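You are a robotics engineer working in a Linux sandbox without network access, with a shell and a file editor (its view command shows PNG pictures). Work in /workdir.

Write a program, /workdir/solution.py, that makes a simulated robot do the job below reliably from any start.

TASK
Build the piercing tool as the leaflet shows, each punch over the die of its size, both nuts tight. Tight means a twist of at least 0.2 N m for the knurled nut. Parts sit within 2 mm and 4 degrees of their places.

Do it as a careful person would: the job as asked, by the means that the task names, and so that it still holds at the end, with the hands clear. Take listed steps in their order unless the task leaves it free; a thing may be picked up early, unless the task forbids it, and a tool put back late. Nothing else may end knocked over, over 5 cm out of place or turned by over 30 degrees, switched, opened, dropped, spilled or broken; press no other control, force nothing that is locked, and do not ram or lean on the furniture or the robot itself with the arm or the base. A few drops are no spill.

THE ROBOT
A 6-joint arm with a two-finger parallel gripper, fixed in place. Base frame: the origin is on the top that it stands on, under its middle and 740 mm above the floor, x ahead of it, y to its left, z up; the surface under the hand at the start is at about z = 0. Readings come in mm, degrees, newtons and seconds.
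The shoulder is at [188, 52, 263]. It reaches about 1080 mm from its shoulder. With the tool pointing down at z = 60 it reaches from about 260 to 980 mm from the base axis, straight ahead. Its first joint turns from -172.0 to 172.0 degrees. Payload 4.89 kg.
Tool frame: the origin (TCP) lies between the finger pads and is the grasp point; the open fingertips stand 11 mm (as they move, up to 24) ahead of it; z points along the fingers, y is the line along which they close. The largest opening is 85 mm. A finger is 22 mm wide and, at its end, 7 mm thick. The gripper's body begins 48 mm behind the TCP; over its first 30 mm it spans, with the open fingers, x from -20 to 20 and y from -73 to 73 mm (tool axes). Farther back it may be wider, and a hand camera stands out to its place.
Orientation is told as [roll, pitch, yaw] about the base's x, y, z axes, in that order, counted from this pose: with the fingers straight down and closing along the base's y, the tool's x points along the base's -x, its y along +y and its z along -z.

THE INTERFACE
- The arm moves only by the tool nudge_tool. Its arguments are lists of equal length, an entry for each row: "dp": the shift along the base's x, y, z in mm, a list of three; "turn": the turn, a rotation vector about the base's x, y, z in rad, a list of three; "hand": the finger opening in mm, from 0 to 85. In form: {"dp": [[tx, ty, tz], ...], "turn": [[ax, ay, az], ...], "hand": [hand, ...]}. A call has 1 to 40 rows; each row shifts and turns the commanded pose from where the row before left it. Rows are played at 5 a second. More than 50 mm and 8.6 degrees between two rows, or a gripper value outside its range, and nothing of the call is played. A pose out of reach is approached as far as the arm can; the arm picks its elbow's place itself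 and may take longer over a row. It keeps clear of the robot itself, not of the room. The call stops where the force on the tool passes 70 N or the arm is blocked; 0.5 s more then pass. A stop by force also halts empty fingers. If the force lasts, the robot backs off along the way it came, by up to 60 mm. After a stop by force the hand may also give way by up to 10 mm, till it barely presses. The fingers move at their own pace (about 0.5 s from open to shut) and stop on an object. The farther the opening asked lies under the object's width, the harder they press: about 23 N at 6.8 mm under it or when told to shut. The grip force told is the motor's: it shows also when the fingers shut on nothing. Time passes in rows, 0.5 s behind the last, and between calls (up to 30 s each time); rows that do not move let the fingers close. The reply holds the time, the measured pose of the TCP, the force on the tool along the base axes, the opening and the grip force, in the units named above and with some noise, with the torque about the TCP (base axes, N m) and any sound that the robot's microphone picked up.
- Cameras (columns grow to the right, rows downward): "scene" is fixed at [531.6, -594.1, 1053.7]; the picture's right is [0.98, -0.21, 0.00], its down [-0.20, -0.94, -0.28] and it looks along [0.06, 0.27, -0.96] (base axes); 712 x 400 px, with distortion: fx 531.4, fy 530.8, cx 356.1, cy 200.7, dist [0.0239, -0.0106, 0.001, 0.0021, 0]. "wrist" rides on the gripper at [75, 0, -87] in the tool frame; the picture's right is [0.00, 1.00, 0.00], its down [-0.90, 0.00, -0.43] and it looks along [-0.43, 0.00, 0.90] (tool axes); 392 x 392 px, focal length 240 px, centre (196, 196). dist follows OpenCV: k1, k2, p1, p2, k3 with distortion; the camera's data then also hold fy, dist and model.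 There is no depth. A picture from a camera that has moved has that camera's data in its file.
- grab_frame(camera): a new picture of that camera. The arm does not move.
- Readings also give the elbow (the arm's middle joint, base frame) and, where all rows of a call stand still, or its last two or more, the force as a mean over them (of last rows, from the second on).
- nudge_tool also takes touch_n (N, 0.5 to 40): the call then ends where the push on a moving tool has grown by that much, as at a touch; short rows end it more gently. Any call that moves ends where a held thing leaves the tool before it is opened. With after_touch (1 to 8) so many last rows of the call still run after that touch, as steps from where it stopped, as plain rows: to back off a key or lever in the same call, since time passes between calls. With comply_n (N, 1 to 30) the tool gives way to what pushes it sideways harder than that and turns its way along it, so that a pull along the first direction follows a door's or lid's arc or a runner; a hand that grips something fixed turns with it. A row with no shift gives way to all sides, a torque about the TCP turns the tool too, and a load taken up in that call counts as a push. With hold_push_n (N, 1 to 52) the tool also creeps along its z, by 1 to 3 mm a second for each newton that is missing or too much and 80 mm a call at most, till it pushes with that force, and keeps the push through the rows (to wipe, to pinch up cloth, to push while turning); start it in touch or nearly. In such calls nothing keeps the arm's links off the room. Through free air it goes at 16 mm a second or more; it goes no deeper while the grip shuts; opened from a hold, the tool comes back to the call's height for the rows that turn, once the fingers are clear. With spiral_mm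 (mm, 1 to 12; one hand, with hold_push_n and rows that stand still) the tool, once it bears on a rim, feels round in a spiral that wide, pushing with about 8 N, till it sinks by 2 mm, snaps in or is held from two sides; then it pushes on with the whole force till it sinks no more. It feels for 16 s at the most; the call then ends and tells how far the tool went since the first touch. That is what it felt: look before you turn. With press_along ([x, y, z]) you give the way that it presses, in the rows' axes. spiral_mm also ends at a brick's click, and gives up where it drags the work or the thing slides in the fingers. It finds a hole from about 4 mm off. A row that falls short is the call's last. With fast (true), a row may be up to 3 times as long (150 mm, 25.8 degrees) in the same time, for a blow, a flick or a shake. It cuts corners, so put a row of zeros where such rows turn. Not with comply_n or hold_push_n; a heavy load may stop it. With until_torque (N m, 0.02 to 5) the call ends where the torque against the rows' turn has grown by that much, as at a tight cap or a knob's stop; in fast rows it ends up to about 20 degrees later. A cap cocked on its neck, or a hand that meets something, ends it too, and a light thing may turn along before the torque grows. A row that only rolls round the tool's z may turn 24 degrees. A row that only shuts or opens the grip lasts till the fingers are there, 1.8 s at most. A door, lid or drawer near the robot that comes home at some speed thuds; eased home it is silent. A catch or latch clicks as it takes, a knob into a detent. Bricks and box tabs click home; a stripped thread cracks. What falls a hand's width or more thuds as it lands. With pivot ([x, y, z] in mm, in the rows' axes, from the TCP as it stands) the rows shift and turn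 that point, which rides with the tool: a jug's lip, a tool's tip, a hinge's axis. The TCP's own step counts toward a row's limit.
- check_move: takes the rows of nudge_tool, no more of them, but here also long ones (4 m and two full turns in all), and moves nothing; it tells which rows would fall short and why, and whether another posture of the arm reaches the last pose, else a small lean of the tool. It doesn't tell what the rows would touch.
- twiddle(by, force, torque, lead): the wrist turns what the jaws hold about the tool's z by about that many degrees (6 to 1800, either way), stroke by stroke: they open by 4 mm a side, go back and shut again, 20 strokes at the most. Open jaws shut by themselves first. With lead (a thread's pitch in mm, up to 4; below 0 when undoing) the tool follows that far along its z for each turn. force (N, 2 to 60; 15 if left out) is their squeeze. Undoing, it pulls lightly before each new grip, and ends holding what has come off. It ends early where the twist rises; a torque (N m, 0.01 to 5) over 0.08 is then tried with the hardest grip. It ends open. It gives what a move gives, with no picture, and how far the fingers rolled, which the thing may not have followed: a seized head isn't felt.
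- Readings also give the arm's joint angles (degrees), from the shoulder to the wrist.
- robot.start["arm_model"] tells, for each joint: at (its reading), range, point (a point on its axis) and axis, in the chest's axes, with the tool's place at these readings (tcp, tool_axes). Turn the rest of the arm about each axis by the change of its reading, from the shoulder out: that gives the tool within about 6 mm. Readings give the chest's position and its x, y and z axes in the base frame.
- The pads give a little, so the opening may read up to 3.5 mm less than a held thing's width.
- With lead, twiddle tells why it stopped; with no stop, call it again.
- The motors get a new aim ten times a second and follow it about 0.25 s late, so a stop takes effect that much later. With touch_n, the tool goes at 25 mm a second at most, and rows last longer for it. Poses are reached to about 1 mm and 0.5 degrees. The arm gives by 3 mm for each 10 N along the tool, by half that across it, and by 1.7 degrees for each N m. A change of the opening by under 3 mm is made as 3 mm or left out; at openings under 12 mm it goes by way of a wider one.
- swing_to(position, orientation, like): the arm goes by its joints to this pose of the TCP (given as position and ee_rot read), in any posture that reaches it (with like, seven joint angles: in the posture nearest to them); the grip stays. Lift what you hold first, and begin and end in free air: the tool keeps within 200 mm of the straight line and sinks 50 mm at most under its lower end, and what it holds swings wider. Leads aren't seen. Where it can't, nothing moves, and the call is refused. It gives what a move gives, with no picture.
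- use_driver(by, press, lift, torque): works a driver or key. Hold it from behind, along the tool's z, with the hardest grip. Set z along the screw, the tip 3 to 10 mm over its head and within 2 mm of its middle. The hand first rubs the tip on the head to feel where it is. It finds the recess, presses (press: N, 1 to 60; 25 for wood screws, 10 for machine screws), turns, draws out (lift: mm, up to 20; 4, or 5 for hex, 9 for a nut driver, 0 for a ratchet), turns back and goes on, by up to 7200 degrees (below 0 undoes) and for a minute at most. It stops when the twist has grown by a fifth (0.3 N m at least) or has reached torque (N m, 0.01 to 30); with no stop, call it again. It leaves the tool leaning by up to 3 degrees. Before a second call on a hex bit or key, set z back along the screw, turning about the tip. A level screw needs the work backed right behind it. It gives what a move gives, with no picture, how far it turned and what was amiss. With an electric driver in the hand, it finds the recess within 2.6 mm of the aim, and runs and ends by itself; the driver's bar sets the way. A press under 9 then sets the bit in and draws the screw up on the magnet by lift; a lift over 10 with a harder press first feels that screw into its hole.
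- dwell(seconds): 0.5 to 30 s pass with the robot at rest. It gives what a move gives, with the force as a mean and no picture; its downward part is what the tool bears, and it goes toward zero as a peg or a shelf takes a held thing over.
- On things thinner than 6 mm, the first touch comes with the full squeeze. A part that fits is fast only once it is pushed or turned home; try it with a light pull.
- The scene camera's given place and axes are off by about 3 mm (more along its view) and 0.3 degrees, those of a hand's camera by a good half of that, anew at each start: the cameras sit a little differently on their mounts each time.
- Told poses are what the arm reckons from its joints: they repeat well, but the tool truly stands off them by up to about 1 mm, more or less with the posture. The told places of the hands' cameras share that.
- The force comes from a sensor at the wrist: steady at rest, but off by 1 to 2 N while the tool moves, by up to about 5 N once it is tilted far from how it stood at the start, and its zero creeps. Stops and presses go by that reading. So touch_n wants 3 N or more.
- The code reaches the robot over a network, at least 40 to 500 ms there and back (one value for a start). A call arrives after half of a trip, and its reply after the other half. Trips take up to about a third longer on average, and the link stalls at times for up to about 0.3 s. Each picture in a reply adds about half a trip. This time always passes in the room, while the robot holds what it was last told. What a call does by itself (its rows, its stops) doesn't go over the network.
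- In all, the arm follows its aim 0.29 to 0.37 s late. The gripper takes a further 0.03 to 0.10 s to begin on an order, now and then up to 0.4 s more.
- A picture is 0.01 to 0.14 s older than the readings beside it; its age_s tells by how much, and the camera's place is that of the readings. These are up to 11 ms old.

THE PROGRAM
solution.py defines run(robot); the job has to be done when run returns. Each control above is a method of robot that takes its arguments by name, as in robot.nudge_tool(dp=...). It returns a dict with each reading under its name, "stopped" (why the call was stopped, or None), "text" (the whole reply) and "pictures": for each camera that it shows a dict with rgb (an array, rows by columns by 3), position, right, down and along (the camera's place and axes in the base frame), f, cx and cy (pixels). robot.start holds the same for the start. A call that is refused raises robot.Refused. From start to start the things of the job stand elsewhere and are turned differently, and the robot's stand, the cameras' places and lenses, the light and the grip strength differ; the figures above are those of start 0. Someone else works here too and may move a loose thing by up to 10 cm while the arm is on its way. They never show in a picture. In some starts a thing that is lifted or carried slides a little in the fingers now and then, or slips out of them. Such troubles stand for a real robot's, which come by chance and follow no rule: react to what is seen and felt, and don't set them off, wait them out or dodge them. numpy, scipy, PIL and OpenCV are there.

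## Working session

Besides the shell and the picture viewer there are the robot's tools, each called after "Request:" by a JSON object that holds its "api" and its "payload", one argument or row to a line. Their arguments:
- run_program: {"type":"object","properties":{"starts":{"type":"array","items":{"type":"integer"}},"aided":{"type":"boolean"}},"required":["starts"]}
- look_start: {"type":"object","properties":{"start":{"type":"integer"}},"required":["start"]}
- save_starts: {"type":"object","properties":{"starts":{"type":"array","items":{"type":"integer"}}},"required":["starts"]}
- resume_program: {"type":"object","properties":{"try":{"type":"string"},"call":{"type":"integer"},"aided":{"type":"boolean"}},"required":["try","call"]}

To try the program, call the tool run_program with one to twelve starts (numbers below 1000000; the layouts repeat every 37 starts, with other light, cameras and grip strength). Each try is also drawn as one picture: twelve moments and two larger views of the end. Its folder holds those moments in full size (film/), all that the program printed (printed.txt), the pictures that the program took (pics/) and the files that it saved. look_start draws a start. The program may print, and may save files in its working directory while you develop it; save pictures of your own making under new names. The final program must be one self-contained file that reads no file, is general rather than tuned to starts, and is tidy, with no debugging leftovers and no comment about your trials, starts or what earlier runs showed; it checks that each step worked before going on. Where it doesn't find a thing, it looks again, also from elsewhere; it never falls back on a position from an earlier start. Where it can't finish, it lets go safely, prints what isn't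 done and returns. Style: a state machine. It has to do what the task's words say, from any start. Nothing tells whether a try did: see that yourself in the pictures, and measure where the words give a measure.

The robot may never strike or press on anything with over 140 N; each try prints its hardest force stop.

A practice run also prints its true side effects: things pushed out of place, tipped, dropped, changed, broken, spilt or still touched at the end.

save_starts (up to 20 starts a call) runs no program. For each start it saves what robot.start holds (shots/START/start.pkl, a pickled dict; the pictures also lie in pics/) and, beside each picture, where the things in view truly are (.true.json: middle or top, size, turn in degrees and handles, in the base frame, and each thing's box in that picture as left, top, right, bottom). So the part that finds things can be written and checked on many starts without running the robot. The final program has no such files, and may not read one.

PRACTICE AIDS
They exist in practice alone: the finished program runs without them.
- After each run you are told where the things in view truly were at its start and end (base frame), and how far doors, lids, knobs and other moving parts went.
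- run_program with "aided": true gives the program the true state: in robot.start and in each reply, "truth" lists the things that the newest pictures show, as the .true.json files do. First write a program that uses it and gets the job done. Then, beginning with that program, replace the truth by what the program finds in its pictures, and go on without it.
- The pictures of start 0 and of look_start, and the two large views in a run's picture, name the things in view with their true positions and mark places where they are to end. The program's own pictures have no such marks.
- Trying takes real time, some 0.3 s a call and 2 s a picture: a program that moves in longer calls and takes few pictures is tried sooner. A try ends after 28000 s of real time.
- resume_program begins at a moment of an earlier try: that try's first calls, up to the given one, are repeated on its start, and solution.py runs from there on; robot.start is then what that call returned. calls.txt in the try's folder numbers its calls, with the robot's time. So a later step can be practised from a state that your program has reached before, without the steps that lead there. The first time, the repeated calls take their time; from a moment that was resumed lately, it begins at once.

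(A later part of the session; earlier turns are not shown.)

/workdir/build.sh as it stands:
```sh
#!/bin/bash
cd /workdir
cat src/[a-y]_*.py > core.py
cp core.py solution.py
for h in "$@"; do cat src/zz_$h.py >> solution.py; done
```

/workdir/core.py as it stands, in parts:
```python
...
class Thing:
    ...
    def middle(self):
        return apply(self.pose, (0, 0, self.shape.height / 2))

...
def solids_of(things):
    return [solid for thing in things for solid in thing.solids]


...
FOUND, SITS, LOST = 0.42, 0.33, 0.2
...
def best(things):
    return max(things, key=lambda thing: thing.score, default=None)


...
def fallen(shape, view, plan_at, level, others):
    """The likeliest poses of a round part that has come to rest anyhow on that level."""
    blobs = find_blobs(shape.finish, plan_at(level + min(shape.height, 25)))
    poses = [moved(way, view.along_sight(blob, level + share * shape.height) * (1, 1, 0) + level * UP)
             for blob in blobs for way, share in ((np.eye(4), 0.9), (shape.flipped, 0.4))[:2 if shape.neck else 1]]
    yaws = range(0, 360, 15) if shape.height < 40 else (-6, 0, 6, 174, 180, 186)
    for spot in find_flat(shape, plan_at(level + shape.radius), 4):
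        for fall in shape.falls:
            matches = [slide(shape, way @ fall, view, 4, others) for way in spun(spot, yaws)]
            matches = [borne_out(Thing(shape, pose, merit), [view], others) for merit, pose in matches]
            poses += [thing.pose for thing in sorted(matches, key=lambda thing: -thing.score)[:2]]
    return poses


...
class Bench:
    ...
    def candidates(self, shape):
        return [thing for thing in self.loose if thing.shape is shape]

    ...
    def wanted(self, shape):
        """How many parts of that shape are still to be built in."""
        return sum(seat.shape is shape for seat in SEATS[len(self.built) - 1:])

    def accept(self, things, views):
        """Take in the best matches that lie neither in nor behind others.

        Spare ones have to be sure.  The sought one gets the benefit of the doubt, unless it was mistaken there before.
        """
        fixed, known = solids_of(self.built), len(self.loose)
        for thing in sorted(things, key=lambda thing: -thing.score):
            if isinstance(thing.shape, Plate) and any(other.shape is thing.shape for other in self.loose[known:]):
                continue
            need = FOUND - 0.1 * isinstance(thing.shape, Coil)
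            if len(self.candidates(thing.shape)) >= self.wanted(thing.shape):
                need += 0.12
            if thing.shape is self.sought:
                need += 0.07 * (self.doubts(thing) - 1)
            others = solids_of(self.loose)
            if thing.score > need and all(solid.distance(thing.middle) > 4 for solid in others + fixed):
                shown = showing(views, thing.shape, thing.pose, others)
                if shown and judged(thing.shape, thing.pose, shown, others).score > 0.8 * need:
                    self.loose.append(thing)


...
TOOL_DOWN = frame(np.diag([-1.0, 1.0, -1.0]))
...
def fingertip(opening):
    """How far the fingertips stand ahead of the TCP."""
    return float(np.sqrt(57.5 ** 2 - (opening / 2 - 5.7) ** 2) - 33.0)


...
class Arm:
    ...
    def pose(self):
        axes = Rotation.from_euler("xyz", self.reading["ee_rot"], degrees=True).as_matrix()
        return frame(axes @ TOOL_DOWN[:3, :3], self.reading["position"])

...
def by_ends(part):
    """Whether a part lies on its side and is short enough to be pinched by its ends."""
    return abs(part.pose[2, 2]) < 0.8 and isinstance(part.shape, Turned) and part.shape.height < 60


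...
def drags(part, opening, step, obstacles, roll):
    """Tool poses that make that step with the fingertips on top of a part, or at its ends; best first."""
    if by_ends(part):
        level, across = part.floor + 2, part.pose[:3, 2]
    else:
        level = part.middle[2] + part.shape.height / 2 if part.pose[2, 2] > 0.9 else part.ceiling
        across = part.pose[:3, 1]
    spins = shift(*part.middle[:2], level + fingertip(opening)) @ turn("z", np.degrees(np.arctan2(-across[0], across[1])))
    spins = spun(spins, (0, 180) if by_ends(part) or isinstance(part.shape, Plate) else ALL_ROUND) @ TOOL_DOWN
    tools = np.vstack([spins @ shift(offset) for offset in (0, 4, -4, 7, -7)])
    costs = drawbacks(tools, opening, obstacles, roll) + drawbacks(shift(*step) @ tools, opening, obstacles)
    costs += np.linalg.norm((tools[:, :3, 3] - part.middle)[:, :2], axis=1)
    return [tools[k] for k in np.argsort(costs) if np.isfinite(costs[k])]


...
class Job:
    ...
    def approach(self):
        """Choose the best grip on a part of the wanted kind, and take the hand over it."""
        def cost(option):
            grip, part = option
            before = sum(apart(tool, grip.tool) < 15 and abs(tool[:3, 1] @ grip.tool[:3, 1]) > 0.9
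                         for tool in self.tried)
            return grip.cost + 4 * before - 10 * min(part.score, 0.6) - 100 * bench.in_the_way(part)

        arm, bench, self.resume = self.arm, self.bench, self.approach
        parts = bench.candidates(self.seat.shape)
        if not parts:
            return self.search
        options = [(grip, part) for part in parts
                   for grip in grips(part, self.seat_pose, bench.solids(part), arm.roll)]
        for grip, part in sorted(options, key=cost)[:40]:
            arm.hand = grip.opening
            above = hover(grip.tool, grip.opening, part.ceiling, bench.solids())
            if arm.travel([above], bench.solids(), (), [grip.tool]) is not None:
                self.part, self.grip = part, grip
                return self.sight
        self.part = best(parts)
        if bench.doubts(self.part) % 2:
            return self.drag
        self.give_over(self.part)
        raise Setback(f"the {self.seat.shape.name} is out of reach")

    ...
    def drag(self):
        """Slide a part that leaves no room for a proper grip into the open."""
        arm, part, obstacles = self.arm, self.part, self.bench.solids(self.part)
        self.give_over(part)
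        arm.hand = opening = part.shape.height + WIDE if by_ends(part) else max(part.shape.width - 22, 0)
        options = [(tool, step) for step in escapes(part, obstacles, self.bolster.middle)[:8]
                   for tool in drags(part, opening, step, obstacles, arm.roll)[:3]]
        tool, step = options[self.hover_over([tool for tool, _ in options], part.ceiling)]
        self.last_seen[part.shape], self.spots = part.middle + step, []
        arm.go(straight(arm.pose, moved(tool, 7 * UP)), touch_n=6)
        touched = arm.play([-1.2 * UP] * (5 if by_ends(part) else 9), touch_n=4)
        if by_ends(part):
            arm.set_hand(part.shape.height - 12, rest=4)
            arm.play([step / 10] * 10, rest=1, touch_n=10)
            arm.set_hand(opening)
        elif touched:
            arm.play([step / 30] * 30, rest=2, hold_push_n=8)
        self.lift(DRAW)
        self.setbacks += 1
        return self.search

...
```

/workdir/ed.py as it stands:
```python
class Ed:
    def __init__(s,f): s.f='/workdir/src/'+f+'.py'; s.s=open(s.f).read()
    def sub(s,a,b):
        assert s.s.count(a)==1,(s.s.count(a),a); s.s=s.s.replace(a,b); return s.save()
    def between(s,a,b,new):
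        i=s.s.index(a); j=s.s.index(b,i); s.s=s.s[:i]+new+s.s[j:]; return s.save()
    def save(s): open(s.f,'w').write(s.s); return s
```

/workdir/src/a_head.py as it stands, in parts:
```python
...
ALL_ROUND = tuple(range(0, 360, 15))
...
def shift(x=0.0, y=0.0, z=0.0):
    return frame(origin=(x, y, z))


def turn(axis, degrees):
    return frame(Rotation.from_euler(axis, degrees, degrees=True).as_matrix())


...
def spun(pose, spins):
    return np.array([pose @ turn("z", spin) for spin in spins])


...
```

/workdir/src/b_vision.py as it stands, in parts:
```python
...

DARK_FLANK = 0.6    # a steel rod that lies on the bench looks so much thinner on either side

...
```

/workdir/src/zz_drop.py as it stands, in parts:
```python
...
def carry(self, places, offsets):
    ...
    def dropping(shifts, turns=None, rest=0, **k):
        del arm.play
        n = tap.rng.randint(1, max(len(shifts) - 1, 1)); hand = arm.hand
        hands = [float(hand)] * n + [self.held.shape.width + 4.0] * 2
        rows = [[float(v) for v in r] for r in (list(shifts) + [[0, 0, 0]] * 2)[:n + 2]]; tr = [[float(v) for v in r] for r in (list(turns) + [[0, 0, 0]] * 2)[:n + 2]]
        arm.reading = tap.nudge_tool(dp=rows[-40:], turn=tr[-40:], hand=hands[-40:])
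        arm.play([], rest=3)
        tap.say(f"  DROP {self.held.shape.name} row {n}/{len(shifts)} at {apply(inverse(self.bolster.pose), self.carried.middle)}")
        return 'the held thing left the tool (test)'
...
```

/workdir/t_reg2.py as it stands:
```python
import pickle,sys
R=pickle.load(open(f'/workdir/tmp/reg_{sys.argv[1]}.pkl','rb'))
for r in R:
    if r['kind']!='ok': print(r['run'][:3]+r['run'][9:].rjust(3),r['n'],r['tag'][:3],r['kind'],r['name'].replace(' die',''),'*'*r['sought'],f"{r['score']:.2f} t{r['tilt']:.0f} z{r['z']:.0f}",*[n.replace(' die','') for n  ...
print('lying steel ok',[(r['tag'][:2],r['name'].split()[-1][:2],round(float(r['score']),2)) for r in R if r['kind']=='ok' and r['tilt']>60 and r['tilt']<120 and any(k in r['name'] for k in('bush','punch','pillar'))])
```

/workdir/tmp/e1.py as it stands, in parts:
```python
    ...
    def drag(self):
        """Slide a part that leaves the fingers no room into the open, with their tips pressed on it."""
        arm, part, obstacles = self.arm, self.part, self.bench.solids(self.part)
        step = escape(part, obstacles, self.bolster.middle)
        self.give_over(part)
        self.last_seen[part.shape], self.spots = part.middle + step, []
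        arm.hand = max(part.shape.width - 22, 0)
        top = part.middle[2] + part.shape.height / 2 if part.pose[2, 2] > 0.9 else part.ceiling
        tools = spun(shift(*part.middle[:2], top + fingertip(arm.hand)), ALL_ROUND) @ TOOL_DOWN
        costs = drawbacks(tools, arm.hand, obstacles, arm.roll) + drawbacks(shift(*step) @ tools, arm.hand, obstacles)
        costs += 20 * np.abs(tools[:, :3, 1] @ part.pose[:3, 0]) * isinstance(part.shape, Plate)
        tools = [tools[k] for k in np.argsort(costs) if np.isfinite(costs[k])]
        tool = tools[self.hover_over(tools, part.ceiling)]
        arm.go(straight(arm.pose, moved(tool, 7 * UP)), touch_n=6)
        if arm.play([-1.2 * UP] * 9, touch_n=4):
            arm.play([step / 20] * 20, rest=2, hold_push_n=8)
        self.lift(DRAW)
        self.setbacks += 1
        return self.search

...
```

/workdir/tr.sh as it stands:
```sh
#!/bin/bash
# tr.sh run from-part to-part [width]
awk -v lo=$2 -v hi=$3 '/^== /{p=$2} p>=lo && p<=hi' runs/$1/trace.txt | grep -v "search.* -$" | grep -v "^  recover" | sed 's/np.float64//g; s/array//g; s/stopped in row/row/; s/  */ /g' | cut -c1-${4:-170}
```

```bash
cd /workdir && cat > tmp/e2.py <<'EOF'
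from ed import Ed
Ed('b_vision').sub("DARK_FLANK = 0.6 ","DARK_FLANK = 0.8 ")
c=Ed('c_bench')
c.sub("else (-6, 0, 6, 174, 180, 186)","else [way + off for way in (0, 180) for off in range(-6, 7, 3)]")
c.between("    def accept(self",'''            others = solids_of(self.loose)''','''    def need(self, thing):
        """The score that a match has to reach.

        Spare ones have to be sure.  The sought one gets the benefit of the doubt, unless it was mistaken there before.
        """
        spare = len(self.candidates(thing.shape)) >= self.wanted(thing.shape)
        doubts = self.doubts(thing) - 1 if thing.shape is self.sought else 0
        return FOUND - 0.1 * isinstance(thing.shape, Coil) + 0.12 * spare + 0.07 * doubts

    def accept(self, things, views):
        """Take in the best matches that lie neither in nor behind others."""
        fixed, known = solids_of(self.built), len(self.loose)
        for thing in sorted(things, key=lambda thing: self.need(thing) - thing.score):
            if isinstance(thing.shape, Plate) and any(other.shape is thing.shape for other in self.loose[known:]):
                continue
            need = self.need(thing)
''')
g=Ed('e_grips')
g.between("    if by_ends(part):\n        level, across","    tools = np.vstack([spins @ shift(offset)",'''    top = part.middle[2] + part.shape.height / 2 if part.pose[2, 2] > 0.9 else part.ceiling
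    level, spins = (part.floor + 2, (90, 270)) if by_ends(part) else (top, ALL_ROUND)
    axis = turn("z", np.degrees(np.arctan2(part.pose[1, 2], part.pose[0, 2])))
    spins = spun(shift(*part.middle[:2], level + fingertip(opening)) @ axis, spins) @ TOOL_DOWN
''')
j=Ed('f_job')
j.sub("max(part.shape.width - 22, 0)","max(part.shape.width - 30, 0)")
j.sub("hold_push_n=8)","hold_push_n=18)")
j.sub("        self.part = best(parts)\n","        self.part, self.spots = best(parts), []\n")
j.sub("self.last_seen[part.shape], self.spots = part.middle + step, []","self.last_seen[part.shape] = part.middle + step")
d=Ed('zz_drop')
d.sub("n = tap.rng.randint(1, max(len(shifts) - 1, 1))","n = tap.rng.randint(1, max(min(len(shifts) - 4, 10), 1))")
EOF
./py tmp/e2.py; ./build.sh dev; OMP_NUM_THREADS=1 OPENBLAS_NUM_THREADS=1 ./py t_reg.py b 029; ./py t_reg2.py b | grep -v "punch plate\|z2[67] *$" 
```

```text
[(('search', 'ghost', True), 2), (('search', 'miss', True), 15), (('search', 'ok', False), 116), (('search', 'ok', True), 27), (('search', 'wrong', False), 2), (('search', 'wrong', True), 6), (('sight', 'ghost', True), 1), (('sight', 'miss', True), 10), (('sight', 'ok', False), 42), (('sight', 'ok', True), 241), (('sight', 'wrong', True), 4)]
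029 19 216 sea wrong large bush * 0.39 t90 z32
029 22 90 sea wrong die plate  0.64 t2 z21
029 22 90 sea wrong guide pillar * 0.39 t0 z65
029 22 90 sea miss guide pillar * 0.00 t10 z58
029 22 93 sig wrong guide pillar * 0.46 t0 z44
029 22 93 sig miss guide pillar * 0.00 t10 z58
029 22 98 sig wrong guide pillar * 0.41 t0 z44
029 22 98 sig miss guide pillar * 0.00 t10 z58
029 22 276 sig ghost large bush * 0.42 t90 z10
029 29 159 sig wrong large bush * 0.41 t90 z32
029 30 423 sea ghost small punch * 0.38 t86 z46
029 30 470 sea ghost small punch * 0.36 t86 z5
029 31 227 sea wrong medium bush * 0.60 t0 z30
029 33 298 sea wrong large bush * 0.59 t0 z31
029 33 301 sig wrong large bush * 0.38 t90 z32
029 33 306 sea wrong large bush * 0.44 t90 z32
029 33 361 sea wrong large bush * 0.36 t90 z10 small bush
029  7 153 sea wrong small punch  0.59 t0 z27 small bush
lying steel ok [('si', 'bu', 0.4), ('si', 'bu', 0.56), ('si', 'pi', 0.49), ('si', 'pi', 0.47), ('si', 'pu', 0.52), ('si', 'pu', 0.55), ('si', 'pu', 0.5), ('si', 'pu', 0.56), ('si', 'pi', 0.56), ('si', 'pi', 0.49), ('si', 'pu', 0.5), ('si', 'pu', 0.5), ('si', 'bu', 0.36), ('si', 'bu', 0.42), ('se', 'pu', 0.39), ('si', 'pu', 0.38), ('si', 'bu', 0.65), ('se', 'bu', 0.61), ('si', 'bu', 0.58), ('si', 'bu', 0.4), ('se', 'pi', 0.39), ('se', 'pi', 0.39), ('si', 'pi', 0.48), ('se', 'pi', 0.54), ('si', 'pi', 0.42)]
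```

```bash
cd /workdir; ./build.sh dev
```

```text
(no output)
```

Request:
{"api": "run_program", "payload": {
  "starts": [37,47,44,49,53,69,51,57,65,63,48,73],
  "aided": true
}}

```text
start 37: the program ran to its end; ended at 741 s after 489 calls; force stops 0; side effects: none; picture: runs/030_start37/film.png
truly, at the start (base frame, mm): guide pillar middle [750.0, -240.0, 48.0], turned 0.0 degrees; guide pillar middle [795.0, -240.0, 48.0], turned 0.0 degrees; small die bush middle [926.0, -433.0, 9.0], turned -23.0 degrees; medium die bush middle [771.0, -297.0, 9.0], turned -175.0 degrees; large die bush middle [906.0, -186.0, 9.0], turned -30.0 degrees; die plate middle [270.0, -298.0, 15.0], turned 0.0 degrees; stripper plate middle [272.0, -445.0, 15.0], turned 3.0 degrees; die spring middle [701.0, -448.0, 15.0], turned 85.0 degrees; die spring middle [606.0, -140.0, 15.0], turned -159.0 degrees; punch plate middle [270.0, -224.0, 29.0], turned 0.0 degrees; small punch middle [885.0, -240.0, 31.0], turned 0.0 degrees; medium punch middle [660.0, -498.0, 27.0], turned -105.0 degrees; large punch middle [816.0, -395.0, 27.0], turned -152.0 degrees; backing plate middle [503.0, -465.0, 5.0], turned -121.0 degrees; knurled nut middle [677.0, -232.0, 9.0], turned 14.0 degrees; knurled nut middle [724.0, -301.0, 9.0], turned -60.0 degrees
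truly, at the end (base frame, mm): guide pillar middle [478.0, -330.0, 48.0], turned -31.0 degrees; guide pillar middle [622.0, -330.0, 48.0], turned -14.0 degrees; die plate middle [550.0, -330.0, 27.0], turned 0.0 degrees; stripper plate middle [550.0, -330.0, 36.0], turned 0.0 degrees; punch plate middle [550.0, -330.0, 90.0], turned 0.0 degrees; backing plate middle [550.0, -330.0, 94.0], turned 179.0 degrees; knurled nut middle [596.0, -330.0, 108.0], turned -1.0 degrees; knurled nut middle [504.0, -329.0, 109.0], turned 174.0 degrees; tool bolster middle [550.0, -330.0, 11.0], turned 0.0 degrees; piercing tool leaflet middle [648.0, -10.0, 133.0], turned -1.0 degrees
pick: the fingers missed the large die bush
sight: the large die bush is not as it was
aim: stopped in row 5: the held thing left the tool; the commanded pose is now the measured one
run_down: the nut is not to be seen on its stud
run_down: the nut is not to be seen on its stud
run_down: the nut is not to be seen on its stud
run_down: the nut is not to be seen on its stud
run_down: the nut is not to be seen on its stud
run_down: the nut is not to be seen on its stud
run_down: the nut is not to be seen on its stud
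run_down: the nut is not to be seen on its stud
run_down: the nut is not to be seen on its stud
run_down: the nut is not to be seen on its stud
run_down: the nut is not to be seen on its stud
run_down: the nut is not to be seen on its stud
run_down: the nut is not to be seen on its stud
run_down: the nut is not to be seen on its stud
run_down: the nut is not to be seen on its stud
run_down: the nut is not to be seen on its stud
run_down: the nut is not to be seen on its stud
run_down: the nut is not to be seen on its stud
run_down: the nut is not to be seen on its stud
run_down: the nut is not to be seen on its stud
run_down: the nut is not to be seen on its stud
run_down: the nut is not to be seen on its stud
run_down: the nut is not to be seen on its stud
run_down: the nut is not to be seen on its stud
Not done: tightening the nuts

start 47: the program ran to its end; ended at 1077 s after 502 calls; force stops 0; side effects: none; picture: runs/030_start47/film.png
truly, at the start (base frame, mm): guide pillar middle [750.0, -240.0, 48.0], turned 0.0 degrees; guide pillar middle [795.0, -240.0, 48.0], turned 0.0 degrees; small die bush middle [467.0, -254.0, 9.0], turned -153.0 degrees; medium die bush middle [926.0, -296.0, 9.0], turned 151.0 degrees; large die bush middle [881.0, -178.0, 9.0], turned 173.0 degrees; die plate middle [269.0, -287.0, 15.0], turned 1.0 degrees; stripper plate middle [270.0, -446.0, 15.0], turned 0.0 degrees; die spring middle [598.0, -468.0, 15.0], turned -62.0 degrees; die spring middle [839.0, -426.0, 15.0], turned 57.0 degrees; punch plate middle [270.0, -224.0, 29.0], turned 0.0 degrees; small punch middle [885.0, -240.0, 31.0], turned 0.0 degrees; medium punch middle [1033.0, -347.0, 27.0], turned 81.0 degrees; large punch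 middle [850.0, -75.0, 27.0], turned 69.0 degrees; backing plate middle [270.0, -372.0, 15.0], turned 0.0 degrees; knurled nut middle [703.0, -364.0, 9.0], turned 36.0 degrees; knurled nut middle [919.0, -497.0, 9.0], turned 133.0 degrees
truly, at the end (base frame, mm): guide pillar middle [478.0, -330.0, 48.0], turned -34.0 degrees; guide pillar middle [622.0, -330.0, 48.0], turned -12.0 degrees; die plate middle [550.0, -330.0, 27.0], turned 0.0 degrees; stripper plate middle [550.0, -330.0, 36.0], turned 0.0 degrees; punch plate middle [549.0, -330.0, 90.0], turned 0.0 degrees; backing plate middle [550.0, -330.0, 94.0], turned 0.0 degrees; knurled nut middle [503.0, -330.0, 108.0], turned 9.0 degrees; knurled nut middle [595.0, -330.0, 108.0], turned 91.0 degrees; tool bolster middle [550.0, -330.0, 11.0], turned 0.0 degrees; piercing tool leaflet middle [584.0, -31.0, 133.0], turned -9.0 degrees
pick: the fingers missed the large die bush
sight: the large die bush is not as it was
aim: stopped in row 1: the held thing left the tool; the commanded pose is now the measured one
aim: stopped in row 15: the held thing left the tool; the commanded pose is now the measured one
approach: the large punch is out of reach
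approach: the large punch is out of reach
stage: stopped in row 12: the held thing left the tool; the commanded pose is now the measured one
The piercing tool is built and both nuts are tight.

start 44: the program ran to its end; ended at 911 s after 394 calls; force stops 0; side effects: none; picture: runs/030_start44/film.png
truly, at the start (base frame, mm): guide pillar middle [700.0, -190.0, 48.0], turned 0.0 degrees; guide pillar middle [745.0, -190.0, 48.0], turned 0.0 degrees; small die bush middle [722.0, -306.0, 9.0], turned 92.0 degrees; medium die bush middle [988.0, -287.0, 9.0], turned -90.0 degrees; large die bush middle [889.0, -399.0, 9.0], turned 98.0 degrees; die plate middle [221.0, -225.0, 15.0], turned -3.0 degrees; stripper plate middle [222.0, -398.0, 15.0], turned 2.0 degrees; die spring middle [769.0, -322.0, 15.0], turned 19.0 degrees; die spring middle [759.0, -259.0, 15.0], turned -20.0 degrees; punch plate middle [475.0, -157.0, 19.0], turned 174.0 degrees; small punch middle [835.0, -190.0, 31.0], turned 0.0 degrees; medium punch middle [602.0, -170.0, 27.0], turned 119.0 degrees; large punch middle [577.0, -429.0, 27.0], turned 101.0 degrees; backing plate middle [220.0, -322.0, 15.0], turned 0.0 degrees; knurled nut middle [842.0, -317.0, 9.0], turned -177.0 degrees; knurled nut middle [657.0, -241.0, 9.0], turned 100.0 degrees
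truly, at the end (base frame, mm): guide pillar middle [428.0, -280.0, 48.0], turned -11.0 degrees; guide pillar middle [572.0, -279.0, 48.0], turned -11.0 degrees; die plate middle [500.0, -279.0, 27.0], turned 0.0 degrees; stripper plate middle [500.0, -279.0, 36.0], turned 0.0 degrees; punch plate middle [500.0, -280.0, 90.0], turned 0.0 degrees; backing plate middle [500.0, -279.0, 94.0], turned 0.0 degrees; knurled nut middle [454.0, -280.0, 108.0], turned 158.0 degrees; knurled nut middle [546.0, -280.0, 108.0], turned 41.0 degrees; tool bolster middle [500.0, -280.0, 11.0], turned 0.0 degrees; piercing tool leaflet middle [569.0, 28.0, 133.0], turned 7.0 degrees
The piercing tool is built and both nuts are tight.

start 49: the program ran to its end; ended at 1234 s after 474 calls; force stops 0; side effects: none; picture: runs/030_start49/film.png
truly, at the start (base frame, mm): guide pillar middle [240.0, -350.0, 48.0], turned 90.0 degrees; guide pillar middle [240.0, -305.0, 48.0], turned 90.0 degrees; small die bush middle [461.0, -474.0, 9.0], turned 110.0 degrees; medium die bush middle [377.0, -274.0, 9.0], turned 3.0 degrees; large die bush middle [316.0, -409.0, 9.0], turned 127.0 degrees; die plate middle [298.0, -830.0, 15.0], turned 90.0 degrees; stripper plate middle [446.0, -830.0, 15.0], turned 90.0 degrees; die spring middle [131.0, -237.0, 15.0], turned 77.0 degrees; die spring middle [372.0, -391.0, 15.0], turned 48.0 degrees; punch plate middle [150.0, -841.0, 19.0], turned 5.0 degrees; small punch middle [240.0, -215.0, 31.0], turned 90.0 degrees; medium punch middle [214.0, -56.0, 27.0], turned -101.0 degrees; large punch middle [492.0, -386.0, 27.0], turned -11.0 degrees; backing plate middle [463.0, -549.0, 5.0], turned 28.0 degrees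; knurled nut middle [328.0, -235.0, 9.0], turned 135.0 degrees; knurled nut middle [160.0, -365.0, 9.0], turned -130.0 degrees
truly, at the end (base frame, mm): guide pillar middle [330.0, -622.0, 48.0], turned 97.0 degrees; guide pillar middle [330.0, -478.0, 48.0], turned 90.0 degrees; die plate middle [330.0, -550.0, 27.0], turned 90.0 degrees; stripper plate middle [330.0, -550.0, 36.0], turned 90.0 degrees; punch plate middle [330.0, -550.0, 90.0], turned 90.0 degrees; backing plate middle [330.0, -550.0, 94.0], turned 90.0 degrees; knurled nut middle [330.0, -504.0, 108.0], turned 66.0 degrees; knurled nut middle [330.0, -596.0, 108.0], turned -140.0 degrees; tool bolster middle [330.0, -550.0, 11.0], turned 90.0 degrees; piercing tool leaflet middle [0.0, -524.0, 133.0], turned 97.0 degrees
insert: the medium punch does not go home
insert: the medium punch does not go home
sight: the medium punch is not as it was
aim: stopped in row 9: the held thing left the tool; the commanded pose is now the measured one
check: the knurled nut is not in its seat
The piercing tool is built and both nuts are tight.

start 53: the program ran to its end; ended at 751 s after 353 calls; force stops 0; side effects: none; picture: runs/030_start53/film.png
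truly, at the start (base frame, mm): guide pillar middle [750.0, -240.0, 48.0], turned 0.0 degrees; guide pillar middle [795.0, -240.0, 48.0], turned 0.0 degrees; small die bush middle [871.0, -315.0, 9.0], turned -97.0 degrees; medium die bush middle [1062.0, -221.0, 9.0], turned 2.0 degrees; large die bush middle [990.0, -143.0, 9.0], turned -22.0 degrees; die plate middle [268.0, -313.0, 15.0], turned 0.0 degrees; stripper plate middle [270.0, -446.0, 15.0], turned 0.0 degrees; die spring middle [577.0, -250.0, 15.0], turned 103.0 degrees; die spring middle [879.0, -431.0, 15.0], turned 29.0 degrees; punch plate middle [270.0, -224.0, 29.0], turned 0.0 degrees; small punch middle [885.0, -240.0, 31.0], turned 0.0 degrees; medium punch middle [721.0, -417.0, 27.0], turned 132.0 degrees; large punch middle [683.0, -468.0, 27.0], turned -100.0 degrees; backing plate middle [270.0, -372.0, 15.0], turned 0.0 degrees; knurled nut middle [861.0, -166.0, 9.0], turned -40.0 degrees; knurled nut middle [925.0, -303.0, 9.0], turned 89.0 degrees
truly, at the end (base frame, mm): guide pillar middle [622.0, -330.0, 48.0], turned -15.0 degrees; guide pillar middle [478.0, -330.0, 48.0], turned -29.0 degrees; small die bush middle [526.0, -330.0, 23.0], turned -157.0 degrees; medium die bush middle [1062.0, -221.0, 9.0], turned 2.0 degrees; large die bush middle [990.0, -143.0, 9.0], turned -22.0 degrees; die plate middle [268.0, -313.0, 15.0], turned 0.0 degrees; stripper plate middle [270.0, -446.0, 15.0], turned 0.0 degrees; die spring middle [577.0, -250.0, 15.0], turned 103.0 degrees; die spring middle [879.0, -431.0, 15.0], turned 29.0 degrees; punch plate middle [270.0, -224.0, 29.0], turned 0.0 degrees; small punch middle [885.0, -240.0, 31.0], turned 0.0 degrees; medium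 punch middle [721.0, -417.0, 27.0], turned 132.0 degrees; large punch middle [683.0, -468.0, 27.0], turned -100.0 degrees; backing plate middle [270.0, -372.0, 15.0], turned 0.0 degrees; knurled nut middle [861.0, -166.0, 9.0], turned -40.0 degrees; knurled nut middle [925.0, -303.0, 9.0], turned 89.0 degrees
approach: the medium die bush is out of reach
drag: there is no clear way for the hand
approach: the medium die bush is out of reach
drag: there is no clear way for the hand
approach: the medium die bush is out of reach
drag: there is no clear way for the hand
sight: the medium die bush is not as it was
approach: the medium die bush is out of reach
approach: the medium die bush is out of reach
approach: the medium die bush is out of reach
approach: the medium die bush is out of reach
drag: there is no clear way for the hand
approach: the medium die bush is out of reach
approach: the medium die bush is out of reach
approach: the medium die bush is out of reach
sight: the medium die bush is not as it was
search: the medium die bush is not to be seen
sight: the medium die bush is not as it was
search: the medium die bush is not to be seen
Not done: medium die bush, large die bush, die plate, stripper plate, die spring, die spring, punch plate, small punch, medium punch, large punch, backing plate, knurled nut, knurled nut, tightening the nuts

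start 69: the program ran to its end; ended at 1269 s after 518 calls; force stops 0; side effects: none; picture: runs/030_start69/film.png
truly, at the start (base frame, mm): guide pillar middle [240.0, -350.0, 48.0], turned 90.0 degrees; guide pillar middle [240.0, -305.0, 48.0], turned 90.0 degrees; small die bush middle [514.0, -308.0, 9.0], turned 57.0 degrees; medium die bush middle [244.0, -657.0, 9.0], turned 112.0 degrees; large die bush middle [460.0, -294.0, 9.0], turned -131.0 degrees; die plate middle [298.0, -830.0, 15.0], turned 90.0 degrees; stripper plate middle [446.0, -830.0, 15.0], turned 90.0 degrees; die spring middle [481.0, -364.0, 15.0], turned 127.0 degrees; die spring middle [167.0, -132.0, 15.0], turned -75.0 degrees; punch plate middle [224.0, -830.0, 29.0], turned 90.0 degrees; small punch middle [240.0, -215.0, 31.0], turned 90.0 degrees; medium punch middle [307.0, -407.0, 27.0], turned 158.0 degrees; large punch middle [246.0, -507.0, 27.0], turned -62.0 degrees; backing plate middle [466.0, -669.0, 5.0], turned -21.0 degrees; knurled nut middle [406.0, -249.0, 9.0], turned -4.0 degrees; knurled nut middle [360.0, -51.0, 9.0], turned -145.0 degrees
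truly, at the end (base frame, mm): guide pillar middle [331.0, -622.0, 48.0], turned 85.0 degrees; guide pillar middle [330.0, -478.0, 48.0], turned 100.0 degrees; die plate middle [330.0, -550.0, 27.0], turned 90.0 degrees; stripper plate middle [331.0, -550.0, 36.0], turned 90.0 degrees; punch plate middle [331.0, -549.0, 90.0], turned 90.0 degrees; backing plate middle [331.0, -549.0, 94.0], turned -90.0 degrees; knurled nut middle [331.0, -595.0, 108.0], turned -64.0 degrees; knurled nut middle [331.0, -503.0, 108.0], turned 124.0 degrees; tool bolster middle [330.0, -550.0, 11.0], turned 90.0 degrees; piercing tool leaflet middle [43.0, -447.0, 133.0], turned 91.0 degrees
pick: the fingers missed the small die bush
sight: the small die bush is not as it was
aim: stopped in row 10: the held thing left the tool; the commanded pose is now the measured one
approach: the punch plate is out of reach
sight: the punch plate is not as it was
approach: the punch plate is out of reach
sight: the punch plate is not as it was
sight: the punch plate is not as it was
sight: the punch plate is not as it was
insert: the backing plate does not go home
The piercing tool is built and both nuts are tight.

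start 51: the program ran to its end; ended at 1009 s after 628 calls; force stops 0; side effects: none; picture: runs/030_start51/film.png
truly, at the start (base frame, mm): guide pillar middle [750.0, -190.0, 48.0], turned 0.0 degrees; guide pillar middle [795.0, -190.0, 48.0], turned 0.0 degrees; small die bush middle [953.0, -331.0, 9.0], turned -116.0 degrees; medium die bush middle [820.0, -120.0, 9.0], turned 5.0 degrees; large die bush middle [506.0, -359.0, 9.0], turned 68.0 degrees; die plate middle [270.0, -223.0, 15.0], turned -2.0 degrees; stripper plate middle [273.0, -399.0, 15.0], turned -2.0 degrees; die spring middle [927.0, -375.0, 15.0], turned -2.0 degrees; die spring middle [546.0, -192.0, 15.0], turned -35.0 degrees; punch plate middle [471.0, -121.0, 19.0], turned 3.0 degrees; small punch middle [885.0, -190.0, 31.0], turned 0.0 degrees; medium punch middle [686.0, -217.0, 27.0], turned 93.0 degrees; large punch middle [928.0, -96.0, 27.0], turned 142.0 degrees; backing plate middle [270.0, -322.0, 15.0], turned 0.0 degrees; knurled nut middle [1027.0, -307.0, 9.0], turned -107.0 degrees; knurled nut middle [716.0, -290.0, 9.0], turned -1.0 degrees
truly, at the end (base frame, mm): guide pillar middle [622.0, -280.0, 48.0], turned -15.0 degrees; guide pillar middle [478.0, -280.0, 48.0], turned -30.0 degrees; die plate middle [550.0, -280.0, 27.0], turned 0.0 degrees; stripper plate middle [550.0, -280.0, 36.0], turned 0.0 degrees; die spring middle [623.0, -280.0, 56.0], turned -8.0 degrees; punch plate middle [550.0, -280.0, 90.0], turned 0.0 degrees; small punch middle [527.0, -280.0, 63.0], turned -29.0 degrees; medium punch middle [630.0, -151.0, 6.0], turned 179.0 degrees; large punch middle [928.0, -96.0, 27.0], turned 142.0 degrees;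 backing plate middle [270.0, -322.0, 15.0], turned 0.0 degrees; knurled nut middle [1027.0, -307.0, 9.0], turned -107.0 degrees; knurled nut middle [716.0, -290.0, 9.0], turned -1.0 degrees; tool bolster middle [550.0, -280.0, 11.0], turned 0.0 degrees; piercing tool leaflet middle [507.0, 61.0, 133.0], turned 2.0 degrees
pick: stopped in row 1: the held thing left the tool; the commanded pose is now the measured one
sight: the die spring is not as it was
pick: stopped in row 2: the held thing left the tool; the commanded pose is now the measured one
aim: stopped in row 5: the held thing left the tool; the commanded pose is now the measured one
approach: the medium punch is out of reach
Not done: medium punch, large punch, backing plate, knurled nut, knurled nut, tightening the nuts

start 57: the program ran to its end; ended at 1041 s after 382 calls; force stops 0; side effects: none; picture: runs/030_start57/film.png
truly, at the start (base frame, mm): guide pillar middle [750.0, -240.0, 48.0], turned 0.0 degrees; guide pillar middle [795.0, -240.0, 48.0], turned 0.0 degrees; small die bush middle [586.0, -230.0, 9.0], turned 179.0 degrees; medium die bush middle [717.0, -406.0, 9.0], turned 45.0 degrees; large die bush middle [728.0, -325.0, 9.0], turned -178.0 degrees; die plate middle [270.0, -298.0, 15.0], turned 0.0 degrees; stripper plate middle [269.0, -443.0, 15.0], turned 1.0 degrees; die spring middle [929.0, -387.0, 15.0], turned -40.0 degrees; die spring middle [533.0, -207.0, 15.0], turned -65.0 degrees; punch plate middle [402.0, -234.0, 25.0], turned -179.0 degrees; small punch middle [885.0, -240.0, 31.0], turned 0.0 degrees; medium punch middle [733.0, -478.0, 27.0], turned 31.0 degrees; large punch middle [857.0, -501.0, 27.0], turned 8.0 degrees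; backing plate middle [270.0, -372.0, 15.0], turned 0.0 degrees; knurled nut middle [669.0, -426.0, 9.0], turned -171.0 degrees; knurled nut middle [950.0, -71.0, 9.0], turned 167.0 degrees
truly, at the end (base frame, mm): guide pillar middle [478.0, -330.0, 48.0], turned -34.0 degrees; guide pillar middle [622.0, -330.0, 48.0], turned -12.0 degrees; die plate middle [550.0, -330.0, 27.0], turned 0.0 degrees; stripper plate middle [550.0, -330.0, 36.0], turned 0.0 degrees; die spring middle [622.0, -331.0, 56.0], turned -55.0 degrees; punch plate middle [550.0, -330.0, 90.0], turned 0.0 degrees; backing plate middle [550.0, -329.0, 94.0], turned 0.0 degrees; knurled nut middle [504.0, -330.0, 108.0], turned 161.0 degrees; knurled nut middle [596.0, -330.0, 108.0], turned 91.0 degrees; tool bolster middle [550.0, -330.0, 11.0], turned 0.0 degrees; piercing tool leaflet middle [530.0, -45.0, 133.0], turned 6.0 degrees
The piercing tool is built and both nuts are tight.

start 65: the program ran to its end; ended at 1392 s after 451 calls; force stops 0; side effects: none; picture: runs/030_start65/film.png
truly, at the start (base frame, mm): guide pillar middle [750.0, -240.0, 48.0], turned 0.0 degrees; guide pillar middle [795.0, -240.0, 48.0], turned 0.0 degrees; small die bush middle [922.0, -375.0, 9.0], turned -150.0 degrees; medium die bush middle [806.0, -376.0, 9.0], turned -154.0 degrees; large die bush middle [926.0, -323.0, 9.0], turned 69.0 degrees; die plate middle [270.0, -298.0, 15.0], turned 0.0 degrees; stripper plate middle [270.0, -446.0, 15.0], turned 0.0 degrees; die spring middle [702.0, -318.0, 15.0], turned 14.0 degrees; die spring middle [862.0, -413.0, 15.0], turned 154.0 degrees; punch plate middle [317.0, -188.0, 28.0], turned 165.0 degrees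; small punch middle [885.0, -240.0, 31.0], turned 0.0 degrees; medium punch middle [839.0, -478.0, 27.0], turned -48.0 degrees; large punch middle [638.0, -412.0, 27.0], turned -70.0 degrees; backing plate middle [225.0, -367.0, 15.0], turned -8.0 degrees; knurled nut middle [781.0, -433.0, 9.0], turned 117.0 degrees; knurled nut middle [865.0, -175.0, 9.0], turned 62.0 degrees
truly, at the end (base frame, mm): guide pillar middle [478.0, -329.0, 48.0], turned -34.0 degrees; guide pillar middle [622.0, -330.0, 48.0], turned -12.0 degrees; die plate middle [550.0, -330.0, 27.0], turned 0.0 degrees; stripper plate middle [550.0, -330.0, 36.0], turned -1.0 degrees; punch plate middle [550.0, -330.0, 90.0], turned 0.0 degrees; backing plate middle [550.0, -330.0, 94.0], turned 0.0 degrees; knurled nut middle [596.0, -330.0, 108.0], turned 60.0 degrees; knurled nut middle [504.0, -329.0, 108.0], turned 30.0 degrees; tool bolster middle [550.0, -330.0, 11.0], turned 0.0 degrees; piercing tool leaflet middle [491.0, -19.0, 133.0], turned 6.0 degrees
pick: the fingers missed the knurled nut
sight: the knurled nut is not as it was
tighten: the nut is not tight yet
tighten: the nut is not tight yet
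tighten: the nut is not tight yet
tighten: the nut is not tight yet
tighten: the nut is not tight yet
tighten: the nut is not tight yet
The piercing tool is built and both nuts are tight.

start 63: the program ran to its end; ended at 908 s after 379 calls; force stops 0; side effects: none; picture: runs/030_start63/film.png
truly, at the start (base frame, mm): guide pillar middle [750.0, -240.0, 48.0], turned 0.0 degrees; guide pillar middle [795.0, -240.0, 48.0], turned 0.0 degrees; small die bush middle [682.0, -375.0, 9.0], turned 35.0 degrees; medium die bush middle [547.0, -480.0, 9.0], turned 8.0 degrees; large die bush middle [673.0, -223.0, 9.0], turned -121.0 degrees; die plate middle [268.0, -283.0, 15.0], turned -1.0 degrees; stripper plate middle [270.0, -446.0, 15.0], turned 0.0 degrees; die spring middle [612.0, -423.0, 15.0], turned 76.0 degrees; die spring middle [870.0, -439.0, 15.0], turned -67.0 degrees; punch plate middle [539.0, -202.0, 19.0], turned 12.0 degrees; small punch middle [885.0, -240.0, 31.0], turned 0.0 degrees; medium punch middle [749.0, -381.0, 27.0], turned -74.0 degrees; large punch middle [563.0, -409.0, 27.0], turned 68.0 degrees; backing plate middle [244.0, -377.0, 12.0], turned -1.0 degrees; knurled nut middle [887.0, -349.0, 9.0], turned -132.0 degrees; knurled nut middle [725.0, -334.0, 9.0], turned 12.0 degrees
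truly, at the end (base frame, mm): guide pillar middle [478.0, -330.0, 48.0], turned -34.0 degrees; guide pillar middle [622.0, -330.0, 48.0], turned -13.0 degrees; die plate middle [550.0, -330.0, 27.0], turned 0.0 degrees; stripper plate middle [550.0, -330.0, 36.0], turned 0.0 degrees; die spring middle [622.0, -331.0, 56.0], turned -81.0 degrees; punch plate middle [550.0, -330.0, 90.0], turned 0.0 degrees; backing plate middle [550.0, -330.0, 94.0], turned 0.0 degrees; knurled nut middle [504.0, -330.0, 108.0], turned -160.0 degrees; knurled nut middle [596.0, -330.0, 108.0], turned -31.0 degrees; tool bolster middle [550.0, -330.0, 11.0], turned 0.0 degrees; piercing tool leaflet middle [480.0, -32.0, 133.0], turned 6.0 degrees
The piercing tool is built and both nuts are tight.

start 48: the program ran to its end; ended at 956 s after 379 calls; force stops 0; side effects: none; picture: runs/030_start48/film.png
truly, at the start (base frame, mm): guide pillar middle [750.0, -240.0, 48.0], turned 0.0 degrees; guide pillar middle [795.0, -240.0, 48.0], turned 0.0 degrees; small die bush middle [835.0, -293.0, 9.0], turned 80.0 degrees; medium die bush middle [1010.0, -251.0, 9.0], turned -47.0 degrees; large die bush middle [947.0, -181.0, 9.0], turned 135.0 degrees; die plate middle [270.0, -298.0, 15.0], turned 0.0 degrees; stripper plate middle [270.0, -446.0, 15.0], turned 0.0 degrees; die spring middle [786.0, -466.0, 15.0], turned 153.0 degrees; die spring middle [696.0, -391.0, 15.0], turned 107.0 degrees; punch plate middle [270.0, -224.0, 29.0], turned 0.0 degrees; small punch middle [885.0, -240.0, 31.0], turned 0.0 degrees; medium punch middle [744.0, -412.0, 27.0], turned 118.0 degrees; large punch middle [890.0, -374.0, 27.0], turned 2.0 degrees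; backing plate middle [270.0, -372.0, 15.0], turned 0.0 degrees; knurled nut middle [878.0, -495.0, 9.0], turned 22.0 degrees; knurled nut middle [778.0, -533.0, 9.0], turned 86.0 degrees
truly, at the end (base frame, mm): guide pillar middle [478.0, -330.0, 48.0], turned -11.0 degrees; guide pillar middle [622.0, -330.0, 48.0], turned -11.0 degrees; die plate middle [550.0, -330.0, 27.0], turned 0.0 degrees; stripper plate middle [550.0, -330.0, 36.0], turned 0.0 degrees; punch plate middle [550.0, -329.0, 90.0], turned 0.0 degrees; backing plate middle [549.0, -329.0, 94.0], turned -1.0 degrees; knurled nut middle [596.0, -330.0, 108.0], turned -26.0 degrees; knurled nut middle [504.0, -329.0, 108.0], turned 67.0 degrees; tool bolster middle [550.0, -330.0, 11.0], turned 0.0 degrees; piercing tool leaflet middle [479.0, -18.0, 133.0], turned 19.0 degrees
The piercing tool is built and both nuts are tight.

start 73: the program ran to its end; ended at 640 s after 612 calls; force stops 0; side effects: none; picture: runs/030_start73/film.png
truly, at the start (base frame, mm): guide pillar middle [148.0, 347.0, 48.0], turned -135.0 degrees; guide pillar middle [117.0, 315.0, 48.0], turned -135.0 degrees; small die bush middle [152.0, 399.0, 9.0], turned 118.0 degrees; medium die bush middle [301.0, 397.0, 9.0], turned -100.0 degrees; large die bush middle [-60.0, 316.0, 9.0], turned 157.0 degrees; die plate middle [432.0, 741.0, 15.0], turned -135.0 degrees; stripper plate middle [342.0, 832.0, 15.0], turned -135.0 degrees; die spring middle [-121.0, 380.0, 15.0], turned 141.0 degrees; die spring middle [-17.0, 422.0, 15.0], turned 73.0 degrees; punch plate middle [562.0, 657.0, 26.0], turned 130.0 degrees; small punch middle [53.0, 251.0, 31.0], turned -135.0 degrees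; medium punch middle [-79.0, 245.0, 27.0], turned -88.0 degrees; large punch middle [14.0, 522.0, 27.0], turned -136.0 degrees; backing plate middle [265.0, 859.0, 5.0], turned -138.0 degrees; knurled nut middle [174.0, 269.0, 9.0], turned 166.0 degrees; knurled nut middle [139.0, 633.0, 9.0], turned 71.0 degrees
truly, at the end (base frame, mm): guide pillar middle [277.0, 602.0, 48.0], turned -130.0 degrees; guide pillar middle [175.0, 501.0, 48.0], turned -135.0 degrees; die plate middle [226.0, 552.0, 27.0], turned -135.0 degrees; stripper plate middle [226.0, 552.0, 36.0], turned -135.0 degrees; die spring middle [175.0, 500.0, 56.0], turned 111.0 degrees; punch plate middle [226.0, 551.0, 90.0], turned -135.0 degrees; small punch middle [62.0, 432.0, 27.0], turned -121.0 degrees; medium punch middle [-79.0, 245.0, 27.0], turned -88.0 degrees; large punch middle [14.0, 522.0, 27.0], turned -136.0 degrees; backing plate middle [265.0, 859.0, 5.0], turned -138.0 degrees; knurled nut middle [174.0, 269.0, 9.0], turned 166.0 degrees; knurled nut middle [139.0, 633.0, 9.0], turned 71.0 degrees; tool bolster middle [226.0, 552.0, 11.0], turned -135.0 degrees
aim: there is no clear way with the small punch
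aim: there is no clear way with the small punch
aim: there is no clear way with the small punch
aim: there is no clear way with the small punch
aim: there is no clear way with the small punch
aim: there is no clear way with the small punch
aim: there is no clear way with the small punch
aim: there is no clear way with the small punch
aim: there is no clear way with the small punch
aim: there is no clear way with the small punch
aim: there is no clear way with the small punch
aim: there is no clear way with the small punch
aim: there is no clear way with the small punch
aim: there is no clear way with the small punch
aim: there is no clear way with the small punch
aim: there is no clear way with the small punch
aim: there is no clear way with the small punch
aim: there is no clear way with the small punch
aim: there is no clear way with the small punch
aim: there is no clear way with the small punch
aim: there is no clear way with the small punch
aim: there is no clear way with the small punch
aim: there is no clear way with the small punch
aim: there is no clear way with the small punch
Not done: small punch, medium punch, large punch, backing plate, knurled nut, knurled nut, tightening the nuts
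```

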